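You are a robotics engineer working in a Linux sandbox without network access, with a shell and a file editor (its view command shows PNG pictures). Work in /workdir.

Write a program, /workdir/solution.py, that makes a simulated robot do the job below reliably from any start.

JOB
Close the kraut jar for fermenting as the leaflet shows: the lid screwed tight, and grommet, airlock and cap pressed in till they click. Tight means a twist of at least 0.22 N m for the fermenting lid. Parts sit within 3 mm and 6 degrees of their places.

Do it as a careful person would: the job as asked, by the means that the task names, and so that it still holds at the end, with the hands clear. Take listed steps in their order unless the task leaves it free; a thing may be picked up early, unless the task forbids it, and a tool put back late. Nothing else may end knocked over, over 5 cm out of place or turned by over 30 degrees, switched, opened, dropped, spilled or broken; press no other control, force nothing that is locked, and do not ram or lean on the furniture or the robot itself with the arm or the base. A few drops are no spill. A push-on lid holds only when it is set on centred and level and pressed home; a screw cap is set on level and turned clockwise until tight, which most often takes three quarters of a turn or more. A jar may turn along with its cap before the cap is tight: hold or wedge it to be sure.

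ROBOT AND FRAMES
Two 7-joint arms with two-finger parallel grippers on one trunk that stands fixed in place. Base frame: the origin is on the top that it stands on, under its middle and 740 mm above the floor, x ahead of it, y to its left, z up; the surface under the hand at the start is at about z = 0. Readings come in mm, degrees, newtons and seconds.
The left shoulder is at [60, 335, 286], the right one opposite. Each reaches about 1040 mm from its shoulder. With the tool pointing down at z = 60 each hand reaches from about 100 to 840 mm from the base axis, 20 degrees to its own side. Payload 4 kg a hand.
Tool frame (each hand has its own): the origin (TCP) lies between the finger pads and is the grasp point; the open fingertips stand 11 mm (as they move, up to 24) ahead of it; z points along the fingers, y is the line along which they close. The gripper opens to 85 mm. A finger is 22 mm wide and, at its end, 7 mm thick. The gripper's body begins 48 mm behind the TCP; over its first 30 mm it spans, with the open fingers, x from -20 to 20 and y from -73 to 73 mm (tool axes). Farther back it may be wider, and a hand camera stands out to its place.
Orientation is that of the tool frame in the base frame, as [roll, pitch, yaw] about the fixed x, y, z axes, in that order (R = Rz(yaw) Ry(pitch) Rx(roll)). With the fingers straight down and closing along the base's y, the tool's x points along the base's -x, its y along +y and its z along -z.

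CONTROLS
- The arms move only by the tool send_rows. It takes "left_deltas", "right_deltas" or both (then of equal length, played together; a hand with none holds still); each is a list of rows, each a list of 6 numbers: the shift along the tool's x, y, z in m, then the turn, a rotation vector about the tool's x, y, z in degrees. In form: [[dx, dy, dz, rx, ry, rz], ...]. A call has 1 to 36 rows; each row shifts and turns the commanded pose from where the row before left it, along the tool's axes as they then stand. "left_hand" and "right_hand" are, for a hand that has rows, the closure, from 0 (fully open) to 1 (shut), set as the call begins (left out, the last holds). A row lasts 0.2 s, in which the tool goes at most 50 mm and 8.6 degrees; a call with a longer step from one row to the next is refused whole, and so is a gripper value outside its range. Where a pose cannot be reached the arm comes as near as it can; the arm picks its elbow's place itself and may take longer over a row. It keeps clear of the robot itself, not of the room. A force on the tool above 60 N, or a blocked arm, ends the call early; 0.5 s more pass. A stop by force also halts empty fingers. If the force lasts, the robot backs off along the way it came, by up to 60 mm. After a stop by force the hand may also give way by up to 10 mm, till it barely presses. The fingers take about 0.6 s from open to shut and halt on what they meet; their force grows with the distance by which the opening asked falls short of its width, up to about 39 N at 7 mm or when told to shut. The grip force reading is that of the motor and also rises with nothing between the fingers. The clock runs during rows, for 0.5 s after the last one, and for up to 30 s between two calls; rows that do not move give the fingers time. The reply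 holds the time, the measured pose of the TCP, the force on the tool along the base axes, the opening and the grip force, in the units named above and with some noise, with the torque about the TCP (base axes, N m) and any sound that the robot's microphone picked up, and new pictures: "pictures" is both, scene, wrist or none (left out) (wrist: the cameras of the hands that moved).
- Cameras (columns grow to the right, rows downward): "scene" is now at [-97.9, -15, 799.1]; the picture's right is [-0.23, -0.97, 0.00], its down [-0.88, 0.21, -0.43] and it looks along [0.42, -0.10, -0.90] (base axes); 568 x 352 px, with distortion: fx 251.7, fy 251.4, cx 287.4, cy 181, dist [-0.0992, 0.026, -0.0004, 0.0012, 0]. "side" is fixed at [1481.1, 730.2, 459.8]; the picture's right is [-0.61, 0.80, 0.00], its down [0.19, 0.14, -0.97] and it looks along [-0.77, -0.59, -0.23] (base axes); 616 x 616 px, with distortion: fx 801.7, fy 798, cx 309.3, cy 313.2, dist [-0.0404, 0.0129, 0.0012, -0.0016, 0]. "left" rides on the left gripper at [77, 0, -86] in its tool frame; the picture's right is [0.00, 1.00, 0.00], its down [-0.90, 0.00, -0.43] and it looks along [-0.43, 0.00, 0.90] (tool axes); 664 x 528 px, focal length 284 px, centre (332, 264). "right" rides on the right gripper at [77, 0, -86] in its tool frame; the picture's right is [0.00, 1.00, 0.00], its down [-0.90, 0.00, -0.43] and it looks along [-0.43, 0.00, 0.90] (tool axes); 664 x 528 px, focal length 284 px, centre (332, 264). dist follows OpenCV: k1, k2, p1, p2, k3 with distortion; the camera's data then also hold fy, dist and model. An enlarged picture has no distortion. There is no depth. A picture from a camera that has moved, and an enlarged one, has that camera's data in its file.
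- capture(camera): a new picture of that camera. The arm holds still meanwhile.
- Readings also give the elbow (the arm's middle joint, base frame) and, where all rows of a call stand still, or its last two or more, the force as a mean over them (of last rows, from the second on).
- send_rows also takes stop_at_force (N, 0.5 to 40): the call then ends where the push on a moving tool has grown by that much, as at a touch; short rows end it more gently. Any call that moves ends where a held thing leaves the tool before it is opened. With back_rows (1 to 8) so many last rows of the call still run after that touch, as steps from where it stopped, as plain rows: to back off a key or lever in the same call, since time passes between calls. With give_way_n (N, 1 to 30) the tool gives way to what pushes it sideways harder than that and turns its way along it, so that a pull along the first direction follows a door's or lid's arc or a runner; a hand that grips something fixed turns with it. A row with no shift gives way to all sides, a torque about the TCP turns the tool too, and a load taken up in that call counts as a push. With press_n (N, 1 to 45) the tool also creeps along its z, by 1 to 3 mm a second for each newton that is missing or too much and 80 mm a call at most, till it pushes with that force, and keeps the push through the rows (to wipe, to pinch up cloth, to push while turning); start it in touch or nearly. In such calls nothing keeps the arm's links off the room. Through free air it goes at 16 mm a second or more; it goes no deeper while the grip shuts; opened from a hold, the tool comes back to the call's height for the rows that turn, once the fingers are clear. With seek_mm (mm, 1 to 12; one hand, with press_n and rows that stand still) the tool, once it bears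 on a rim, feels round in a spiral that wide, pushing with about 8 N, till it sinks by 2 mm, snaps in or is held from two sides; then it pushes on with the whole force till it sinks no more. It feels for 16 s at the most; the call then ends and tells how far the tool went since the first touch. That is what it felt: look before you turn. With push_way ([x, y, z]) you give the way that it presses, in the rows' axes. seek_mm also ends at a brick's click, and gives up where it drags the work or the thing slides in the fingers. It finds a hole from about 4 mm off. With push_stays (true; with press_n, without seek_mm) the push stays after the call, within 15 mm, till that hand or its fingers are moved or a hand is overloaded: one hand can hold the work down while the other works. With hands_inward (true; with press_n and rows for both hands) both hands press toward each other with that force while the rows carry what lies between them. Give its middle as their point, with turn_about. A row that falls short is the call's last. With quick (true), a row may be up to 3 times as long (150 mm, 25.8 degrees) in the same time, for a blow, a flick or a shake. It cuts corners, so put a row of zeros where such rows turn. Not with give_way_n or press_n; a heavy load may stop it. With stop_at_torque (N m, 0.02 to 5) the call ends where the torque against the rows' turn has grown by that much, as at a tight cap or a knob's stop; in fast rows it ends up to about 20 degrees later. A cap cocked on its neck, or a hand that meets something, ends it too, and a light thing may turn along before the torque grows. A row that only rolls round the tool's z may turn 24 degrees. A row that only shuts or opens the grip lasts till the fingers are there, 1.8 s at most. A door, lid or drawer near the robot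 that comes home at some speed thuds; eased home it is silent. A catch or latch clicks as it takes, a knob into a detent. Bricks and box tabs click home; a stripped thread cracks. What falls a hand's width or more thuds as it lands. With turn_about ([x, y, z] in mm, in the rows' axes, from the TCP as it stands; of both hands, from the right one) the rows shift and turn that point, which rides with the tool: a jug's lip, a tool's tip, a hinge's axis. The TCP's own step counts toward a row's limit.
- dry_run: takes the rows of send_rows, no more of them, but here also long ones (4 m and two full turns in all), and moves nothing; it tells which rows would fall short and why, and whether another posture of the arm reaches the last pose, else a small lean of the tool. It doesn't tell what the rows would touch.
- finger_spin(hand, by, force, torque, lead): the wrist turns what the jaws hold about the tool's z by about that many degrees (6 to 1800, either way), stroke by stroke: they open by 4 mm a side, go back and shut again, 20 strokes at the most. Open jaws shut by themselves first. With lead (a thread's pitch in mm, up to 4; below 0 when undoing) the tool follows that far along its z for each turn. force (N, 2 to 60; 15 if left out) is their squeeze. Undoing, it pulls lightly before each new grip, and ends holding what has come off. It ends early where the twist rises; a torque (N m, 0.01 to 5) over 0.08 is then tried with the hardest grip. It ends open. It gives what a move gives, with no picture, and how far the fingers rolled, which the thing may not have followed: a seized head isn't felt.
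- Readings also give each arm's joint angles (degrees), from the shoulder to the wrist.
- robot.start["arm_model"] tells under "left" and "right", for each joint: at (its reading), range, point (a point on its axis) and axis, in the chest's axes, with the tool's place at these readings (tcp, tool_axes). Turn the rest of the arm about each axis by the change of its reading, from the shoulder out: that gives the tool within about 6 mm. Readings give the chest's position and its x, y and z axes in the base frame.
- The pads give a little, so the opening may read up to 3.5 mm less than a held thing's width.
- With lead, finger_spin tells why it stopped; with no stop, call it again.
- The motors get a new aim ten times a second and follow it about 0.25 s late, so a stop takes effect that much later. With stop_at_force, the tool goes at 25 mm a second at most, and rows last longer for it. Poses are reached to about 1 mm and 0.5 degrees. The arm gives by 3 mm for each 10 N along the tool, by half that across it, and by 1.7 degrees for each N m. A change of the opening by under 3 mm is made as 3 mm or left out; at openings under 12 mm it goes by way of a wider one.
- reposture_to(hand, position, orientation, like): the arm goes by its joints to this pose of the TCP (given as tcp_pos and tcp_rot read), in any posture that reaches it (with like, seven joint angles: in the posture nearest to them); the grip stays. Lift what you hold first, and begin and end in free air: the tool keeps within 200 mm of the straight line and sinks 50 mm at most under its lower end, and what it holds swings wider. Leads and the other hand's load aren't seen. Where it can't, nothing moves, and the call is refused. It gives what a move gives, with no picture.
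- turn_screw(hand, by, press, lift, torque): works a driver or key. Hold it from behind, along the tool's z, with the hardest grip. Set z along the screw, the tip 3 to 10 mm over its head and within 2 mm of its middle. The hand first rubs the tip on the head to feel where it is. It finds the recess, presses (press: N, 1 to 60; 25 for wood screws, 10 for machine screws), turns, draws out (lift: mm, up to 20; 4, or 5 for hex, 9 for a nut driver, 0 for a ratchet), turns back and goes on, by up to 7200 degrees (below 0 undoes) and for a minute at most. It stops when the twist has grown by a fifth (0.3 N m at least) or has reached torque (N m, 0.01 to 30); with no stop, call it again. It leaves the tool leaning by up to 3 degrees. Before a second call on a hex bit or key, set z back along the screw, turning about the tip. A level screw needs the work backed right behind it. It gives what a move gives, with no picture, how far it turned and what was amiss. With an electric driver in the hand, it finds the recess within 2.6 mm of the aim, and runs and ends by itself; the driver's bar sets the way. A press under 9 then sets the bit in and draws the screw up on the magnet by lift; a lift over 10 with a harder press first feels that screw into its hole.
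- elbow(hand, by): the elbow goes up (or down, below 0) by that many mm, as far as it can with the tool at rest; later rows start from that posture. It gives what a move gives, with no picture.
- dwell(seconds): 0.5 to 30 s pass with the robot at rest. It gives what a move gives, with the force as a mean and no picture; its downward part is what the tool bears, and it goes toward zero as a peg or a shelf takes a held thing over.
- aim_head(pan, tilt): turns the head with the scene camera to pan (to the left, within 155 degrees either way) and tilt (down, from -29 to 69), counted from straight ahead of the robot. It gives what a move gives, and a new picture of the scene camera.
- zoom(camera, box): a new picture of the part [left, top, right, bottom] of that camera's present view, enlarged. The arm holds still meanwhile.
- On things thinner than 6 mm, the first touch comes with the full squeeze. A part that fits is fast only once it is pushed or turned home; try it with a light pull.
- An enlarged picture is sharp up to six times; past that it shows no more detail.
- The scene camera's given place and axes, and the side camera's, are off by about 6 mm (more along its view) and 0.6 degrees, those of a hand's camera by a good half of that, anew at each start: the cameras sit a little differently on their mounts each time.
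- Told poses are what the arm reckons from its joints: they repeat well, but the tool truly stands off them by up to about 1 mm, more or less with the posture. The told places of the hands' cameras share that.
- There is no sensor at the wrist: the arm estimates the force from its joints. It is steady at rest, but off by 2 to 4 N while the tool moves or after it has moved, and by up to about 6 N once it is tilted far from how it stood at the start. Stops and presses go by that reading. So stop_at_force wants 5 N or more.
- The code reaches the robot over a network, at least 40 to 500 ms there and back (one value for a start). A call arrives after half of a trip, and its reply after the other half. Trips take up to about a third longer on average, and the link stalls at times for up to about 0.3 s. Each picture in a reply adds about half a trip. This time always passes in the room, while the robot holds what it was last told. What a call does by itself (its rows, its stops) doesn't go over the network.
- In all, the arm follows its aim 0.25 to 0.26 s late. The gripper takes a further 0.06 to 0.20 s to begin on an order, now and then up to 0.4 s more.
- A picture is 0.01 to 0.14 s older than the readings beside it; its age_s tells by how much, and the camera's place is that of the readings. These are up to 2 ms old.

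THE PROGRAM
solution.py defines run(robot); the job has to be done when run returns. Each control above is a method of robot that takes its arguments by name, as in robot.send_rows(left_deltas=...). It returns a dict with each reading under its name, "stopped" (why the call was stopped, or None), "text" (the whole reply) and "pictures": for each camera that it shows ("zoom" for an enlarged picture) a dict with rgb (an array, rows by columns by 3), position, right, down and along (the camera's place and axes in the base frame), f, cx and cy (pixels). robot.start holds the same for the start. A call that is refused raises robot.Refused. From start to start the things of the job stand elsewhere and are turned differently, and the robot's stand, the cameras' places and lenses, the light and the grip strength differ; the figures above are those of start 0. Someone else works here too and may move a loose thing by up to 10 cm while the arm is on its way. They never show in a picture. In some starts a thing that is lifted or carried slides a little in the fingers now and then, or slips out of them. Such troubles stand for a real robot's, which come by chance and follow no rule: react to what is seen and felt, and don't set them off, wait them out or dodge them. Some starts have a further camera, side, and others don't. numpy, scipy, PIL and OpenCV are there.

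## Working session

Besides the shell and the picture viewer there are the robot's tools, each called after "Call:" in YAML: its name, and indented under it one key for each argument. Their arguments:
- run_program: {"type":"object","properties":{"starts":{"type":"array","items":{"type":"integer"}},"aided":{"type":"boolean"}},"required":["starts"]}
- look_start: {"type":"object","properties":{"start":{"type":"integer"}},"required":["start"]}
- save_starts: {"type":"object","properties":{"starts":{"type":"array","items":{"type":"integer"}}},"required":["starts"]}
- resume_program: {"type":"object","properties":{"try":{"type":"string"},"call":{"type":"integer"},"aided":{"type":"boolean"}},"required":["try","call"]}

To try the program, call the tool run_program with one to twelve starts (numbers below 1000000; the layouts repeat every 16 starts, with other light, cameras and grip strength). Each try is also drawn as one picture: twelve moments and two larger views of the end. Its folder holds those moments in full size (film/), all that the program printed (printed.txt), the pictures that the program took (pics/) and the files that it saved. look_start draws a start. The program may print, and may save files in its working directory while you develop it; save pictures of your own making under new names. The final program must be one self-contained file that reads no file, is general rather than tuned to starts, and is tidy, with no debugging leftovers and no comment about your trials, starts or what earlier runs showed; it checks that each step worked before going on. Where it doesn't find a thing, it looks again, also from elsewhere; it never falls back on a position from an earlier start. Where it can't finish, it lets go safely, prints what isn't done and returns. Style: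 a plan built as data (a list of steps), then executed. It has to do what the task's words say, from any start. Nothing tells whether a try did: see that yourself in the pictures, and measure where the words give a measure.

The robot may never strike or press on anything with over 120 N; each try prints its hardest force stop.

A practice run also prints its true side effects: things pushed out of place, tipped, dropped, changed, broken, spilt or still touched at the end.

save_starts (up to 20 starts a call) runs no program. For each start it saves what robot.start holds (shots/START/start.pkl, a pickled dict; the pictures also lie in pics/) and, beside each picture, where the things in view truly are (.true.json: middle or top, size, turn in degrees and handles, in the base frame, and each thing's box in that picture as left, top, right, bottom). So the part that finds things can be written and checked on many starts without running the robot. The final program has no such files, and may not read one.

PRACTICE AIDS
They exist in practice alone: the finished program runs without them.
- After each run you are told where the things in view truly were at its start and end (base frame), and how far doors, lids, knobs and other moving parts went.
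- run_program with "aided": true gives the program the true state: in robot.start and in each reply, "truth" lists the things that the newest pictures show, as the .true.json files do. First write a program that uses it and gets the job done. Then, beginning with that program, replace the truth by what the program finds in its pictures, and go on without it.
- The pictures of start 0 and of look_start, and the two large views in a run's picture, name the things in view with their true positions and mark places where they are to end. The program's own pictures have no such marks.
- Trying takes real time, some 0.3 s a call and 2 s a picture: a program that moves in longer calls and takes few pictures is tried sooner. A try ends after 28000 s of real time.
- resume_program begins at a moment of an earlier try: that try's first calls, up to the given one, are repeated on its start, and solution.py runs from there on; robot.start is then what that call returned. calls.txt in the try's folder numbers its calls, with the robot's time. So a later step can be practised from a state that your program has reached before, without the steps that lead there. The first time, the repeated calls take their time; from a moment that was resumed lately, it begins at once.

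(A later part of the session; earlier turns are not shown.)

```bash
cd /workdir; cat dev/p8_job.py
```

```text
# ----------------------------------------------------------------------------- the job

@dataclass(frozen=True)
class Step:
    """One picture of the leaflet: a part goes onto another. The heights are those of the part's underside."""

    part: Thing
    onto: Thing
    mouth: float              # the top of all that is already on the jar
    rests: float              # where the part comes to rest by itself
    home: float               # where it has to end
    fasten: Callable = None   # what brings it from the one to the other
    tips_above: float = 0.0   # the fingertips stay above this, and the part drops the rest of the way
    press_gap: float = 0.0    # the opening with which the fingertips press on its top
    clicks: bool = False
    play: float = 4.0         # how far off the axis it may end
    stray: float = 4.0        # farther off than this, it is taken up and put on again


class Job(Crew):
    """Carries out steps: each round it does whatever the state of the part calls for."""

    ROUNDS = 30
    ATTEMPTS = 4

    def __init__(self, robot):
        super().__init__(robot)
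        self.last_seen, self.misses, self.attempts, self.checked, self.fast = {}, 0, 0, False, False

    def carry_out(self, step):
        self.link.clicks, self.attempts, self.checked, self.fast = 0, 0, False, False
        for _ in range(self.ROUNDS):
            try:
                if self.advance(step):
                    return True
            except (Setback, self.refusal) as setback:
                print(f"{step.part.name}: {setback}")
                self.withdraw(step.part)
        return False

    def advance(self, step):
        part, room = step.part, self.room
        if self.active.part is part:
            self.deliver(self.active, step)
        elif part not in room.where:
            self.search(part, self.last_seen.get(part, room.where[JAR].p))
        elif part not in room.stack:
            self.take(step)
        elif not self.checked:
            self.check_seat(step)
        elif self.is_home(step):
            return True
        elif self.attempts == self.ATTEMPTS:
            raise Stuck(f"the {part.name} does not go home")
        else:
            self.attempts, self.checked = self.attempts + 1, False
            step.fasten(self, step)
        return False

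    def withdraw(self, part):
        """After a setback: bring the hand back into free air, and mark where a lost part left it."""
        arm = self.active
        try:
            if arm.part is None and part not in self.room.where:
                self.last_seen.setdefault(part, arm.pose.p)
            if arm.part is None and arm.way_out is not None:
                arm.open_to(max(arm.gap, part.grip.width) + 6)
            arm.back_out()
        except (Setback, self.refusal) as setback:
            print(f"{part.name}: {setback}")

    # ---- taking

    @staticmethod
    def ready_to_put(part, held, allowance=0.0):
        """Whether a part that is held like this can go onto the jar."""
        return angle_between(held.z, -UP) < (92 if part is CUP else 18) + allowance

    def lowest(self, step, held):
        """How low the part's underside is carried."""
        tips = held.local([(x, 0, tip_reach(step.part.grip.width)) for x in (-11, 11)])[:, 2].min()
        return max(step.home - 3, step.tips_above - tips)

    def way_to_jar(self, step, arm, start, held):
        lowest = self.lowest(step, held)
        goal = Pose(vec(*self.known(arm, JAR).p[:2], lowest))
        return way_to_put(self.room, arm, start, step.part, held, goal, step.mouth + 45 - lowest)

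    def way_to_table(self, part, arm, start, held, tilt):
        for drop, place in product((0, 6), free_places(self.room, arm, part)[:36:12]):
            reach = way_to_put(self.room, arm, start, part, held, part.shape.resting(place, tilt).shifted(UP * drop), 70)
            if reach is not None:
                return reach
        return None

    def plan_take(self, step):
        """A grasp from which the part can go straight onto the jar, or else to a better place on the table."""
        part, room = step.part, self.room
        pose = room.where[part]
        slight, steep = ((0, 20, -20, 40, -40) if part is CUP else (0, 15, -15)), (0, 15, -15, 30, -30, 45, -45, 58, -58)
        options = [(slight, 18, None), (steep, 18, part.tilts[0]), (slight, 8, None), (steep, 8, part.tilts[0]), (steep, 12, 90)]
        for leans, slack, tilt in options:
            reaches = [(reach, reach.tool.inverse() @ pose) for reach in ways_to_take(room, part, leans, slack)]
            if tilt is None:
                reaches = [(reach, held) for reach, held in reaches if self.ready_to_put(part, held)]
            else:
                reaches = [(reach, held) for reach, held in reaches if abs(angle_between(held.z, -UP) - tilt) < 62]
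            for reach, held in reaches[:6]:
                arm, start = reach.arm, reach.posture
                if room.route(arm, arm.posture, start, hand_cloud(reach.opening)) and (
                        self.way_to_jar(step, arm, start, held) if tilt is None
                        else self.way_to_table(part, arm, start, held, tilt)):
                    return reach
        self.last_seen[part] = room.where.pop(part).p
        raise Setback(f"there is no way to take the {part.name}")

    def take(self, step):
        part, room = step.part, self.room
        planned, reach = room.where[part], self.plan_take(step)
        arm = reach.arm
        self.travel(reach)
        arm.open_to(reach.opening)
        if self.measure(arm, part) <= 0.45:
            self.last_seen[part] = room.where.pop(part).p
            raise Setback("it is no longer where it was")
        pose = self.known(arm, part)
        change = room.where[part].carry(part.shape.middle) - planned.carry(part.shape.middle)
        if np.linalg.norm(change) > 6 or angle_between(pose.z, planned.z) > 8:
            return
        arm.way_out = pose @ planned.inverse() @ reach.hover
        arm.move(arm.way_out)
        if arm.move(pose @ planned.inverse() @ reach.tool, pace=5, stop_at_force=8):
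            arm.back_out()
            self.check_neighbours(arm, part)
            raise Setback("the fingers met something on the way down")
        arm.grip(part, pose)
        del room.where[part]
        self.misses = 0
        self.last_seen.pop(part, None)
        arm.back_out()

    def check_neighbours(self, arm, part):
        place = self.room.where[part].p
        near = [thing for thing in ON_TABLE if thing in self.room.where and thing not in self.room.stack
                and np.linalg.norm(self.room.where[thing].p - place) < 190]
        for thing in [thing for thing in near if self.measure(arm, thing) <= 0.45]:
            self.search(thing, self.room.where[thing].p)

    # ---- putting

    @staticmethod
    def upright_at(arm, place):
        """The tool pose, near the present one, that holds the part upright with its underside at a place."""
        R = turn_onto(arm.aim.R @ arm.held.z, UP) @ arm.aim.R
        return Pose(place - R @ arm.held.p, R)

    def deliver(self, arm, step):
        part = step.part
        ready = self.misses < 2 and self.ready_to_put(part, arm.held, 8)
        reach = ready and self.way_to_jar(step, arm, arm.posture, arm.held)
        if not reach:
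            return self.set_down(arm)
        self.travel(reach)
        arm.way_out = reach.hover
        for clear in (25, 8):
            self.measure_in_hand(arm)
            if not self.ready_to_put(part, arm.held, 8):
                return arm.back_out()
            over = self.upright_at(arm, vec(*self.known(arm, step.onto).p[:2], step.mouth + 25))
            if clear == 25:
                if over.z[2] < -0.8:
                    arm.move(over.shifted(-60 * unit(over.R[:, 0] * [1, 1, 0])))
                else:
                    arm.move(over)
                if step.onto is not JAR:
                    self.measure(arm, step.onto)
                arm.move(self.upright_at(arm, vec(*self.known(arm, step.onto).p[:2], step.mouth + 22)))
        self.insert(arm, step, self.known(arm, step.onto).p[:2])

    def insert(self, arm, step, axis):
        """Lower the held part along the axis till it rests, push it on its way, and let go."""
        part = step.part
        arm.way_out = self.upright_at(arm, vec(*axis, step.mouth + 45))
        arm.move(self.upright_at(arm, vec(*axis, step.mouth + 8)), pace=5, stop_at_force=8)
        lowest = self.lowest(step, arm.held)
        touched = arm.move(self.upright_at(arm, vec(*axis, lowest)), pace=2, stop_at_force=6)
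        for _ in range(3):
            if touched and step.clicks and (arm.pose @ arm.held).p[2] > step.rests + 2:
                arm.press(9, splay=0)
        if touched and (arm.pose @ arm.held).p[2] > max(lowest, step.rests) + 4:
            self.misses += 1
            raise Setback("it stands on a rim")
        arm.let_go()
        self.learn(arm, part, Pose(vec(*axis, step.rests)))
        self.room.stack.append(part)
        self.checked, self.fast = False, False
        arm.back_out()

    def set_down(self, arm):
        """Put the held part on a free place of the table, as near to upright as the hand can turn it."""
        part, shape = arm.part, arm.part.shape
        self.measure_in_hand(arm)
        for tilt in part.tilts:
            reach = self.way_to_table(part, arm, arm.posture, arm.held, tilt)
            if reach is not None:
                break
        else:
            raise Setback(f"there is no place for the {part.name}")
        goal = reach.tool @ arm.held
        self.travel(reach)
        self.measure_in_hand(arm)
        R = turn_onto(reach.tool.R @ arm.held.z, goal.z) @ reach.tool.R
        tool = Pose(goal.p - R @ arm.held.p, R)
        arm.way_out = tool.shifted(UP * 70)
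        arm.move(arm.way_out)
        if not arm.move(tool.shifted(UP * 12), pace=5, stop_at_force=8):
            arm.move(tool.shifted(-UP * 3), pace=2, stop_at_force=6)
        arm.let_go()
        self.learn(arm, part, shape.resting(goal.carry(shape.middle), tilt, bearing(goal.z)))
        arm.back_out()

    # ---- checking and making fast

    def misfit(self, step):
        """How far a part on the jar is off the axis, how much it leans, and how high it stands above its home."""
        pose = self.room.where[step.part]
        aside = np.linalg.norm((pose.carry(step.part.shape.middle) - self.room.where[step.onto].p)[:2])
        return aside, angle_between(pose.z, UP), pose.p[2] - step.home

    def check_seat(self, step):
        """Look at a part on the jar. If it is not there or not on its way home, it has to be fetched again."""
        part = step.part
        score = self.inspect(part, (step.home, step.mouth))
        aside, lean, high = self.misfit(step)
        self.checked = True
        if score < 0.45:
            self.room.stack.remove(part)
            self.last_seen[part] = self.room.where.pop(part).p
            raise Setback("it is not on the jar")
        if not self.is_home(step) and (step.fasten is None or aside > step.stray or lean > 14):
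            self.room.stack.remove(part)
            raise Setback(f"it sits {aside:.1f} mm off the middle, {lean:.0f} degrees askew and {high:.1f} mm high")

    def is_home(self, step):
        aside, lean, high = self.misfit(step)
        loose = step.rests == step.home
        held = self.link.clicks > 0 if step.clicks else self.fast or loose
        return held and aside < step.play + 0.4 * self.attempts and lean < 4.5 and abs(high) < (6 if loose else 2.5)

    def hover_over(self, thing, tips, gap, dislike=lambda reach: 0):
        """Bring the hand upright over a thing's axis; gives the pose in which its tips are at that height."""
        arm = self.active
        place = vec(*self.known(arm, thing).p[:2], tips + tip_reach(gap))
        cloud, solids = hand_cloud(gap), self.room.solids(arm, self.room.stack)
        reaches = [self.room.reach(arm, Pose(place, hand_axes(yaw)), Pose(place + UP * 45, hand_axes(yaw)), cloud, solids)
                   for yaw in YAWS]
        reach = min(filter(None, reaches), default=None,
                    key=lambda r: r.cost + 0.1 * np.abs(r.posture - arm.posture).sum() + dislike(r))
        if reach is None:
            raise Setback(f"the {arm.side} hand does not get over the jar")
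        self.travel(reach)
        arm.way_out = reach.hover
        return reach.tool

    def centre(self, step):
        """Shut the fingers over the jar's axis on the top of the stem, which draws the plate and its load there."""
        arm, room = self.active, self.room
        off = (room.where[PLATE].p - room.where[JAR].p) * [1, 1, 0]
        tool = self.hover_over(JAR, step.home + 33, 12, lambda reach: 300 * abs(unit(off) @ reach.tool.R[:, 0]))
        opening = 20 + 2 * np.linalg.norm(off)
        arm.open_to(opening)
        if arm.move(tool, pace=5, stop_at_force=8):
            raise Setback("the fingers met something on the way down")
        arm.open_to(10)
        arm.open_to(opening)
        for thing in room.stack[1:]:
            room.where[thing] = room.where[thing].shifted(-off)
        arm.back_out()

    def press_home(self, step):
        """Press on the part's top with the fingertips, harder step by step. A held part would be levered on."""
        arm, part = self.active, step.part
        top = step.home + part.shape.height
        tool = self.hover_over(part, top, step.press_gap)
        arm.open_to(step.press_gap)
        if not arm.move(tool.shifted(UP * (step.rests - step.home + 8)), pace=5, stop_at_force=8):
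            arm.move(tool.shifted(-UP * 2), pace=2, stop_at_force=8)
        for force in range(9, 46, 4 if step.clicks else 12):
            arm.press(force)
            if step.clicks and self.link.clicks > 0:
                break
        high = arm.pose.p[2] - tip_reach(arm.gap) - top
        self.room.where[part].p[2], self.fast = step.home + max(high, 0), high < 2.5
        for lighter in (0.6 * force, 6):
            arm.press(lighter)
        arm.back_out()

    def screw_tight(self, step):
        """Take the lid by its knob and turn it clockwise till the twist is well over what is asked."""
        arm, part = self.active, step.part
        knob = self.room.where[part].p[2] + part.grip.level - part.grip.bite
        tool = self.hover_over(part, knob + 1, part.grip.width, lambda reach: abs(reach.posture[6]))
        arm.open_to(part.grip.width + 14)
        if arm.move(tool, pace=5, stop_at_force=8):
            raise Setback("the fingers met something on the way down")
        for _ in range(3):
            reply = self.link.call("finger_spin", hand=arm.side, by=720, force=30, torque=0.45, lead=4)
            if reply["stopped"]:
                break
        arm.aim = arm.pose
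        self.fast = "rose to the torque" in str(reply["stopped"])
        if self.fast:
            self.room.where[part].p[2] = step.home
        arm.way_out = arm.aim.shifted(UP * 50)
        arm.open_to(part.grip.width + 14)
        arm.back_out()

    def clear_hands(self):
        """Put down what is still held, and take both arms away from the work."""
        for arm in sorted(self.arms, key=lambda arm: arm is not self.active):
            for action in ([self.set_down] if arm.part else []) + [self.park]:
                try:
                    action(arm)
                except (Setback, self.refusal) as setback:
                    print(setback)


SEAT_PLATE = Step(PLATE, JAR, mouth=135, rests=85, home=85, fasten=Job.centre, play=1.2, stray=12)
PLAN = [
    SEAT_PLATE,
    Step(WEIGHT, PLATE, mouth=135, rests=89, home=89, tips_above=131, play=14),
    SEAT_PLATE,  # the weight may shift the plate as it lands
    Step(SEAL, JAR, mouth=135, rests=132.5, home=126, fasten=Job.press_home, press_gap=67),
    Step(LID, SEAL, mouth=138, rests=128, home=122, fasten=Job.screw_tight),
    Step(GROMMET, LID, mouth=160, rests=151, home=150, fasten=Job.press_home, tips_above=160.5, clicks=True),
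    Step(CUP, GROMMET, mouth=170, rests=151.5, home=150, fasten=Job.press_home, press_gap=25, clicks=True),
    Step(BELL, CUP, mouth=220, rests=185, home=185, tips_above=222),
    Step(CAP, CUP, mouth=220, rests=211.5, home=210.5, fasten=Job.press_home, clicks=True),
]


def run(robot):
    job, left = Job(robot), list(PLAN)
    try:
        job.survey()
        while left and job.carry_out(left[0]):
            print(f"the {left.pop(0).part.name} is in place")
    except (Setback, Stuck, robot.Refused) as trouble:
        print(trouble)
    job.clear_hands()
    print("not done: " + ", ".join(step.part.name for step in left) if left else "the jar is closed")
```

```bash
cd /workdir; cat dev/p0_head.py dev/p2b_parts.py dev/p5_arm.py dev/p7_crew.py
```

```text
"""Close the kraut jar: plate, weight, seal, lid, grommet, airlock cup, bell and cap, in the leaflet's order.

Lengths are in mm, angles in degrees and forces in N. Things are found by colour and measured by fitting their
outlines to the edges in the pictures. The list PLAN near the end holds the steps that run() carries out.
"""

import heapq
from dataclasses import dataclass
from functools import cached_property
from itertools import product
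from typing import Callable

import cv2
import numpy as np
from scipy.optimize import least_squares
from scipy.spatial.transform import Rotation



# ----------------------------------------------------------------------------- the things of the job

@dataclass(frozen=True)
class Grip:
    """Where the fingers take a part: the height on its axis, the width there and how far the tips reach past.
    A ring is taken by its wall, beside the axis, and rubber squashes between the pads."""

    level: float
    width: float
    bite: float
    beside: float = 0.0
    squashes: float = 0.0


@dataclass(frozen=True, eq=False)
class Thing:
    """A thing's look: colour holds ranges of hue, saturation and brightness; tilts are the ways it can rest."""

    name: str
    shape: Shape
    colour: tuple
    tilts: tuple = (0,)
    grip: Grip = None
    dark_hole: bool = False

    @property
    def loose(self):
        return self.grip is not None


SOFT = "soft"
WHITE = ((-60, 300), (0, 0.22), (0.85, 3))
JAR = Thing("jar", Prism(square(44, 20.5), 85, [ring(37, 135), ring(41, 135), ring(37, 106)], foot=False),
            ((-55, 4), (0.2, 0.9), (0.3, 1.6)))
LEAFLET = Thing("leaflet", Board(420, 151, 265), WHITE)
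BLOCK = Thing("block", Prism(square(35), 24, [ring(5.75, 24)]), ((20, 32), (0.5, 0.7), (0.6, 1.25)), dark_hole=True)
PLATE = Thing("plate", Round((0, 0), (33, 0), (33, 4), (6, 4, SOFT), (6, 38.5), (4.5, 40), (0, 40)),
              WHITE, (0, 128), Grip(28, 12, 10))
WEIGHT = Thing("weight", Round((7, 0), (21, 0), (21, 26), (7, 26)),
               ((14, 31), (0.56, 0.95), (0.4, 1.2)), (0, 90), Grip(20, 42, 6), dark_hole=True)
SEAL = Thing("seal", Round((32.5, 0), (35.5, 0), (35.5, 9.5, SOFT), (41, 9.5), (41, 11.5), (32.5, 11.5)),
             ((16, 34), (0.66, 1), (1.0, 3)), (0, 180), Grip(9, 10.8, 6, beside=35.6))
LID = Thing("lid", Round((42, 0), (47, 0), (47, 20), (23, 20), (23, 38), (10.2, 38), (8.9, 36.5), (8.9, 17), (42, 17)),
            ((75, 140), (0.25, 1), (0.2, 1.5)), (0, 180), Grip(30, 46, 7.5))
GROMMET = Thing("grommet", Round((5, 0), (7, 0), (8, 1), (8, 10, SOFT), (14, 10), (14, 20), (6.9, 20), (5.3, 18.5, SOFT)),
                ((-60, 300), (0, 1), (0, 0.48)), (0, 90, 180), Grip(15, 28, 3.5, squashes=10))
CUP = Thing("cup", Round((0, 0), (3.8, 0), (5, 1.2), (5, 20), (19, 20), (19, 69.2), (18.2, 70, SOFT), (16.8, 70, SOFT),
                         (16, 69.2), (16, 23), (5, 23), (5, 62), (3.5, 63.5, SOFT), (0, 63.5)),
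            ((-60, 300), (0, 0.26), (0.6, 3)), (90, 180), Grip(47, 38, 12))
BELL = Thing("bell", Round((8.5, 0), (10.9, 0), (10.9, 30.7), (9.7, 32), (0, 32), (0, 29), (8.5, 29)),
             ((35, 56), (0.52, 1), (0.7, 3)), (0, 90, 180), Grip(26, 22, 6))
CAP = Thing("cap", Round((19.5, 0), (23, 0), (23, 11.7), (21.8, 13), (0, 13), (0, 10), (19.5, 10)),
            ((-12, 17), (0.62, 1), (0.5, 3)), (0, 180), Grip(7, 46, 5))
ON_TABLE = (LID, SEAL, CAP, BELL, PLATE, CUP, GROMMET, BLOCK, WEIGHT)


# ----------------------------------------------------------------------------- the arms

class Setback(Exception):
    """Something did not work out, and the step has to be taken up again."""


class Stuck(Exception):
    """The job cannot be finished."""


class Chain:
    """The joints of one arm: where its links stand at given angles, and which angles reach a pose."""

    def __init__(self, model, chest):
        self.at, self.limits = np.array(model["at"]), np.array(model["range"])
        self.points = chest.carry(model["point"])
        self.axes = np.array([chest.R @ unit(np.array(axis)) for axis in model["axis"]])
        self.tool = chest @ Pose(model["tcp"], np.array(model["tool_axes"]).T)
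        points, axes, tools = self.place(np.zeros((1, 7)))
        self.signs = np.sign([axes[0, joint, 1 if joint % 2 else 2] for joint in range(7)])
        self.upright_tool = tools[0].R
        self.shoulder = vec(*points[0, 0, :2], points[0, 1, 2])
        self.upper, self.fore, self.hand = np.diff(np.r_[points[0, 1::2, 2], tools[0].p[2]])

    def place(self, postures):
        """For each posture: a point and the axis of every joint, and the tool's pose."""
        R, shift = np.tile(np.eye(3), (len(postures), 1, 1)), np.zeros((len(postures), 3))
        points, axes = [], []
        for point, axis, change in zip(self.points, self.axes, (np.asarray(postures) - self.at).T):
            points.append(R @ point + shift)
            axes.append(R @ axis)
            R = R @ Rotation.from_rotvec(np.outer(change, axis), degrees=True).as_matrix()
            shift = points[-1] - R @ point
        return np.stack(points, 1), np.stack(axes, 1), [Pose(*frame) @ self.tool for frame in zip(shift, R)]

    def margin(self, posture):
        return float(np.minimum(posture - self.limits[:, 0], self.limits[:, 1] - posture).min())

    def solve(self, tool, swivel=0.0, like=np.zeros(7)):
        """Elbow-up angles for a tool pose, or None; swivel turns the upper arm out of the wrist's direction."""
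        wrist = tool.p - tool.z * self.hand - self.shoulder
        first = wrap(bearing(wrist) + swivel)
        out = wrist @ heading(first)
        cosine = (wrist @ wrist + self.upper ** 2 - self.fore ** 2) / (2 * self.upper * np.hypot(out, wrist[2]))
        if abs(cosine) > 1:
            return None
        second = bearing((wrist[2], out)) - np.degrees(np.arccos(cosine))
        R = turn(UP * first) @ turn((0, second, 0))
        fore = R.T @ wrist - UP * self.upper
        third, fourth = bearing(fore), angle_between(UP, fore)
        rest = (R @ turn(UP * third) @ turn((0, fourth, 0))).T @ tool.R @ self.upright_tool.T
        fifth, sixth, seventh = bearing(rest[:, 2]), angle_between(UP, rest[:, 2]), bearing(rest[2] * [-1, 1, 0])
        postures = [wrap(vec(first, second, third, fourth, fifth + flip, sixth * side, seventh + flip)) * self.signs
                    for flip, side in ((0, 1), (180, -1))]
        return min((q for q in postures if self.margin(q) > 4), key=lambda q: np.abs(q - like).sum(), default=None)

    def swivel(self, posture):
        wrist = self.place([posture])[0][0, 5] - self.shoulder
        return wrap(posture[0] * self.signs[0] - bearing(wrist))


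class Link:
    """The robot with its newest readings. clicks counts the fits heard to snap home, less those heard to pop out."""

    def __init__(self, robot):
        self.robot, self.readings, self.clicks = robot, dict(robot.start), 0

    def call(self, control, **arguments):
        reply = getattr(self.robot, control)(**arguments)
        self.readings.update(reply)
        heard = str(reply.get("heard", ""))
        self.clicks += heard.count("snap") - heard.count("pop")
        return reply


class Arm:
    """One arm with its gripper and camera. aim is the pose last commanded, way_out the pose in free air that it
    went in from, and held the pose of the part in its fingers, in the tool frame."""

    STILL = [0.0] * 6
    GIVE = 0.6    # mm by which the aim lies deeper than the tool for each newton that it presses
    SPLAY = 0.25  # the share of a downward push that the yielding joints turn outward

    def __init__(self, link, side):
        self.link, self.side, self.mount = link, side, Mount()
        chest = Pose(link.readings["chest position"], np.array(link.readings["chest axes"]).T)
        self.chain = Chain(link.readings["arm_model"][side], chest)
        self.aim, self.way_out, self.part, self.held, self.last_view = self.pose, None, None, None, None

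    def reading(self, name):
        return np.array(self.link.readings[f"{self.side}_{name}"], float)

    @property
    def pose(self):
        return Pose(self.reading("tcp_pos"), Rotation.from_euler("xyz", self.reading("tcp_rot"), degrees=True).as_matrix())

    @property
    def posture(self):
        return self.reading("joint angles")

    @property
    def gap(self):
        return float(self.reading("finger_gap"))

    def still_holds(self):
        width = self.part.grip.width
        return self.reading("grip_force") > 2 and 0.4 * width < self.gap < width + 15

    def outcome(self, reply):
        """Why a call ended early, if it did. A lost part is a setback."""
        stopped = reply["stopped"]
        if stopped:
            self.aim = self.pose
        if self.part is not None and not self.still_holds():
            part, self.part = self.part, None
            raise Setback(f"the {part.name} left the fingers")
        return stopped

    def send(self, rows, **options):
        return self.outcome(self.link.call("send_rows", **{f"{self.side}_deltas": rows}, **options))

    def rows_to(self, target, pace):
        step = self.aim.step_to(target)
        count = int(max(1, np.ceil(np.linalg.norm(step[:3]) / pace), np.ceil(np.linalg.norm(step[3:]) / 6)))
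        frames = [self.aim.nudged(step * row / count).R for row in range(count)]
        return [np.r_[R.T @ step[:3] / 1000 / count, R.T @ step[3:] / count].tolist() for R in frames]

    def move(self, target, pace=30.0, stop_at_force=None):
        """Go straight to a pose. With stop_at_force, tell whether a touch ended the way."""
        options = {"stop_at_force": stop_at_force} if stop_at_force else {}
        for _ in range(8):
            rows, rest = self.rows_to(target, pace), self.aim.step_to(target)
            self.aim = self.aim.nudged(rest * min(1, 36 / len(rows)))
            stopped = self.send(rows[:36], **options)
            if stopped and stop_at_force and "as was asked" in stopped:
                return True
            if stopped and "left the tool" not in stopped:
                raise Setback(f"the {self.side} arm was {stopped}")
            if not stopped and len(rows) <= 36:
                if stop_at_force or np.linalg.norm(self.pose.p - target.p) < 2.5:
                    return False
                self.aim = self.pose
        raise Setback(f"the {self.side} arm does not get on")

    def swing(self, posture, tool=None):
        """Go straight in the joints to a posture in free air, and tell whether the robot allowed it.
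        Short hops keep it from taking ways of its own."""
        for stride in (35 if self.part else 60, 12):
            change = np.abs(posture - self.posture) * np.r_[np.ones(6), 0.7 if self.part else 0.2]
            hops = np.linspace(self.posture, posture, 2 + int(change.max() / stride))[1:]
            tools = self.chain.place(hops)[2]
            try:
                for hop, pose in zip(hops, tools[:-1] + [tool or tools[-1]]):
                    reply = self.link.call("reposture_to", hand=self.side, position=pose.p.tolist(),
                                           orientation=roll_pitch_yaw(pose.R), like=hop.tolist())
                    self.aim = pose
                    stopped = self.outcome(reply)
                    if stopped and "left the tool" not in stopped:
                        raise Setback(f"the {self.side} arm was {stopped}")
                return True
            except self.link.robot.Refused:
                continue
        return False

    def open_to(self, gap):
        self.send([self.STILL], **{f"{self.side}_hand": float(np.clip(1 - gap / 85, 0, 1))})

    def grip(self, part, pose):
        """Shut the fingers on a part that rests at a pose; they draw it to their middle."""
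        grip = part.grip
        self.open_to(0)
        if not grip.width - grip.squashes - 4.5 < self.gap < grip.width + 3:
            raise Setback(f"the fingers shut to {self.gap:.0f} mm and not on the {part.name}")
        held = self.pose.inverse() @ pose
        aside = held.carry(UP * grip.level)[1]
        self.part, self.held = part, held.shifted(vec(0, np.sign(aside) * grip.beside - aside, 0))

    def let_go(self):
        part, self.part = self.part, None
        self.open_to(max(self.gap, part.grip.width) + 10)

    def back_out(self):
        if self.way_out is not None:
            way_out, self.way_out = self.way_out, None
            self.move(way_out)

    def press(self, force, splay=SPLAY, **options):
        """Push down with a force, which stays on until the next move. Aiming inward keeps side loads off the work."""
        way = unit(splay * unit((self.chain.shoulder - self.pose.p) * [1, 1, 0]) - UP)
        self.send([self.STILL] * 5, press_n=force, push_way=(way @ self.aim.R).tolist(), **options)
        self.aim = Pose(self.pose.p + way * self.GIVE * force, self.aim.R)

    def look(self):
        picture = self.link.call("capture", camera=self.side)["pictures"][self.side]
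        self.last_view = View(picture, self.mount, self.pose, self.gap)
        return self.last_view

    def look_closely(self, point, radius):
        """An enlarged picture of what lies within a radius of a point."""
        wide, camera = self.last_view, self.pose @ self.last_view.tool.inverse() @ self.last_view.camera
        half = np.minimum(max(45, radius * wide.f / camera.local(point)[2]) / wide.size[1], 0.5) * wide.size
        middle = np.clip(wide.project(point, camera), half, wide.size - half)
        box = np.r_[middle - half, middle + half].round().astype(int).tolist()
        return View(self.link.call("zoom", camera=self.side, box=box)["pictures"]["zoom"], self.mount, self.pose, self.gap)


# ----------------------------------------------------------------------------- getting about and looking

class Crew:
    """Both arms in their room: how they get about, and how they find and measure things."""

    def __init__(self, robot):
        self.link, self.refusal, self.head = Link(robot), robot.Refused, Mount()
        self.arms = [Arm(self.link, side) for side in ("right", "left")]
        self.room, self.active = Room(self.arms), self.arms[0]
        self.offsets = {arm: np.zeros(3) for arm in self.arms}

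    def follow_route(self, arm, posture, tool=None):
        barred = []
        while len(barred) < 4:
            way = self.room.route(arm, arm.posture, posture, hand_cloud(arm.gap, arm.part, arm.held), [arm.part], barred)
            if way is None:
                break
            for node in way:
                if not arm.swing(node, tool if node is posture else None):
                    barred.append((arm.posture, node))
                    break
            else:
                return
        raise Setback(f"the {arm.side} arm has no clear way")

    def park(self, arm):
        if np.abs(arm.posture - self.room.parking(arm)).max() > 5:
            arm.back_out()
            self.follow_route(arm, self.room.parking(arm))

    def travel(self, reach):
        """Bring an arm to a hover pose. Only one arm is out at a time."""
        if reach.arm is not self.active:
            self.park(self.active)
        self.active = reach.arm
        self.follow_route(reach.arm, reach.posture, reach.hover)

    def lookout(self, arm, place, yaw):
        tool = Pose(place, hand_axes(yaw))
        return self.room.reach(arm, tool, tool, hand_cloud(85), self.room.solids(arm), least=20)

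    def tour(self, place, count, arms=None):
        """Take an arm to up to count lookouts over a place, each turned well away from the others."""
        inward = unit((self.room.where[JAR].p - place) * [1, 1, 0])
        for shift in (0 * UP, UP * 60, inward * 80 + UP * 40, inward * 160 + UP * 80, inward * 260 + UP * 100):
            left = [reach for arm in arms or self.arms for yaw in YAWS[::2] if (reach := self.lookout(arm, place + shift, yaw))]
            if left:
                break
        while left and count:
            reach = min(left, key=lambda r: r.cost + 0.1 * np.abs(r.posture - r.arm.posture).sum())
            left.remove(reach)
            if self.room.route(reach.arm, reach.arm.posture, reach.posture, hand_cloud(85)):
                self.travel(reach)
                yield reach.arm
                left = [r for r in left if r.arm is reach.arm and angle_between(r.tool.R[:, 0], reach.tool.R[:, 0]) > 85]
                count -= 1

    def look_from_head(self, pan):
        return View(self.link.call("aim_head", pan=pan, tilt=58)["pictures"]["scene"], self.head)

    def round_the_jar(self, arm, height, turns):
        """Take an arm over the jar, with its camera at these turns from the arm's own direction."""
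        jar = self.room.where[JAR].p
        for extra in turns:
            reach = self.lookout(arm, jar + UP * height, bearing(jar - arm.chain.shoulder) + extra)
            if reach is not None:
                self.travel(reach)
                yield

    def survey(self):
        """Find the jar, the leaflet and the parts, and learn how each hand's camera sits."""
        room = self.room
        for arm in self.arms:
            arm.swing(room.aloft(arm, 470, 20))  # the elbow goes inward first, clear of what is beside the robot
            arm.swing(room.parking(arm))
            arm.look()
        overviews, wide, close = [], [], {arm: [] for arm in self.arms}
        for pan in (0, -40, 40):
            overviews.append(self.look_from_head(pan))
            jar = jar_place(overviews[-1:])
            if jar is not None:
                break
        else:
            jar = jar_place([arm.last_view for arm in self.arms])
        if jar is None:
            raise Stuck("the jar is not to be seen")
        room.note(JAR, Pose(jar))
        for arm in self.arms:
            wide += [arm.look() for _ in self.round_the_jar(arm, 380, (-135, -45, 45, 135))]
        room.note(JAR, Pose(jar_place(wide + overviews)))
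        leaflet = find_leaflet(overviews + wide, room.where[JAR].p)
        leaflet = leaflet or find_leaflet([self.look_from_head(pan) for pan in (-40, 40)] + wide, room.where[JAR].p)
        if leaflet is not None:
            room.note(LEAFLET, leaflet)
        for arm in self.arms[::-1]:
            for _ in self.round_the_jar(arm, 220, (135, 15, -105) if arm is self.arms[1] else (-105, 15, 135)):
                wide.append(arm.look())
                close[arm].append(arm.look_closely(room.where[JAR].p + UP * 100, 80))
        self.take_stock(wide, close)

    def take_stock(self, wide, close):
        room, groups = self.room, {}
        for thing in ON_TABLE:
            found = [s for view in wide for s in sightings(view, thing, thing.tilts[:1], self.accounted(view, thing))]
            group = agreed(found, thing.shape)
            if len(group) >= 3:
                groups[thing] = group
                room.where[thing] = max(group, key=lambda s: s.score).pose
        jars = {}
        for arm in self.arms:
            calibrate(arm.mount, [(thing.shape, group) for thing, group in groups.items() if thing.tilts[0] == 0])
            jars[arm] = fit_jar(close[arm], room.where[JAR].p)
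        room.note(JAR, Pose(np.mean([jar.p for jar in jars.values()], 0), jars[self.arms[0]].R))
        self.offsets = {arm: jar.p - room.where[JAR].p for arm, jar in jars.items()}
        for thing, group in groups.items():
            room.note(thing, best_fit(thing, group)[1])

    def accounted(self, view, thing):
        """The mask of what other things, whose places are known, cover in a picture."""
        mask = np.zeros(view.rgb.shape[:2], np.uint8)
        for other, pose in self.room.where.items():
            if other is not thing:
                mask |= cv2.dilate(view.cover(other.shape, pose).astype(np.uint8), np.ones((5, 5) if other is LEAFLET else (1, 1)))
        return mask > 0

    def search(self, thing, near):
        """Look for a thing on the table from one lookout after another, the nearest first."""
        room = self.room
        room.where.pop(thing, None)
        self.active.open_to(85)
        grid = np.mgrid[150:800:210, -330:331:220, 0:1].reshape(3, -1).T.astype(float)
        grid = grid[room.beyond_known(grid) < 120]
        for place in [near * [1, 1, 0], *sorted(grid, key=lambda place: np.linalg.norm(place - near))]:
            views = [arm.look() for arm in self.tour(place + UP * 290, 3)]
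            found = [s for view in views for s in sightings(view, thing, thing.tilts, self.accounted(view, thing))]
            for _ in range(2):
                group = agreed(found, thing.shape)
                if group:
                    middle = group[0].pose.carry(thing.shape.middle)
                    if self.make_sure(thing, middle):
                        return
                    found = [s for s in found if np.linalg.norm(s.pose.carry(thing.shape.middle) - middle) > 22]
        raise Stuck(f"the {thing.name} is not to be found")

    def make_sure(self, thing, middle):
        """Look at a place from close by and from several sides, and note the thing if it rests there."""
        views = [arm.look_closely(middle, thing.shape.radius + 40) for arm in self.tour(middle + UP * 130, 3)]
        found = [s for view in views
                 for s in sightings(view, thing, thing.tilts, self.accounted(view, thing), near=middle, within=40)]
        if found:
            score, pose = best_fit(thing, found)
            if score > 0.55:
                self.room.note(thing, pose)
        return thing in self.room.where

    def known(self, arm, thing):
        """A thing's pose as this arm reckons it."""
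        return self.room.where[thing].shifted(self.offsets[arm])

    def learn(self, arm, thing, pose):
        self.room.where[thing] = pose.shifted(-self.offsets[arm])

    def screens(self, arm, thing):
        """The things that may hide parts of a thing from this arm's camera."""
        place = self.room.where[thing].p
        near = [other for other, pose in self.room.where.items()
                if other not in (thing, LEAFLET, arm.part) and np.linalg.norm((pose.p - place)[:2]) < 130]
        in_hand = [(arm.part.shape, arm.pose @ arm.held)] if arm.part else []
        return [(other.shape, self.known(arm, other)) for other in near] + in_hand

    def measure(self, arm, thing):
        """Measure a thing anew from where the arm stands; tell how well the picture bears it out."""
        shape, pose, screens = thing.shape, self.known(arm, thing), self.screens(arm, thing)
        view = arm.look_closely(pose.carry(shape.middle), max(shape.radius, shape.height / 2) + 22)
        if pose.p[2] > 60:
            pose = fit_raised([view], shape, pose, screens, play=0.3)
        else:
            pose = settle([view], shape, pose, 8, screens)
        score = match(view, thing, pose, screens)
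        if score > 0.45:
            self.learn(arm, thing, pose)
        return score

    def measure_in_hand(self, arm):
        shape = arm.part.shape
        view = arm.look_closely((arm.pose @ arm.held).carry(shape.middle), max(shape.radius, shape.height / 2) + 18)
        score, held = fit_in_hand(view, arm.part, arm.held)
        if score > 0.5:
            arm.held = held
        return score

    def inspect(self, part, ledges):
        """Measure a part on the jar from two sides; tell how well the pictures bear it out. If it is not
        where it was put, it may stand aside on one of the ledges (heights)."""
        arm, shape = self.active, part.shape
        pose, screens = self.known(arm, part), self.screens(arm, part)
        arm.open_to(85)
        top = max(135, pose.p[2] + shape.height)
        views = [arm.look_closely(pose.carry(shape.middle), max(shape.radius, shape.height / 2) + 22)
                 for _ in self.tour(vec(*pose.p[:2], top + 60), 2, [arm])]
        if not views:
            raise Setback(f"the {arm.side} hand does not get over the jar")
        fits = []
        for start, reach in [(pose, 5)] + [(Pose(vec(*pose.p[:2], z)), reach) for z in ledges for reach in (10, 28)]:
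            fit = fit_raised(views, shape, start, screens, reach=reach)
            fits.append((np.mean([match(view, part, fit, screens) for view in views]), fit))
            if fits[-1][0] > 0.68:
                break
        score, pose = max(fits, key=lambda fit: fit[0])
        self.learn(arm, part, pose)
        return score
```

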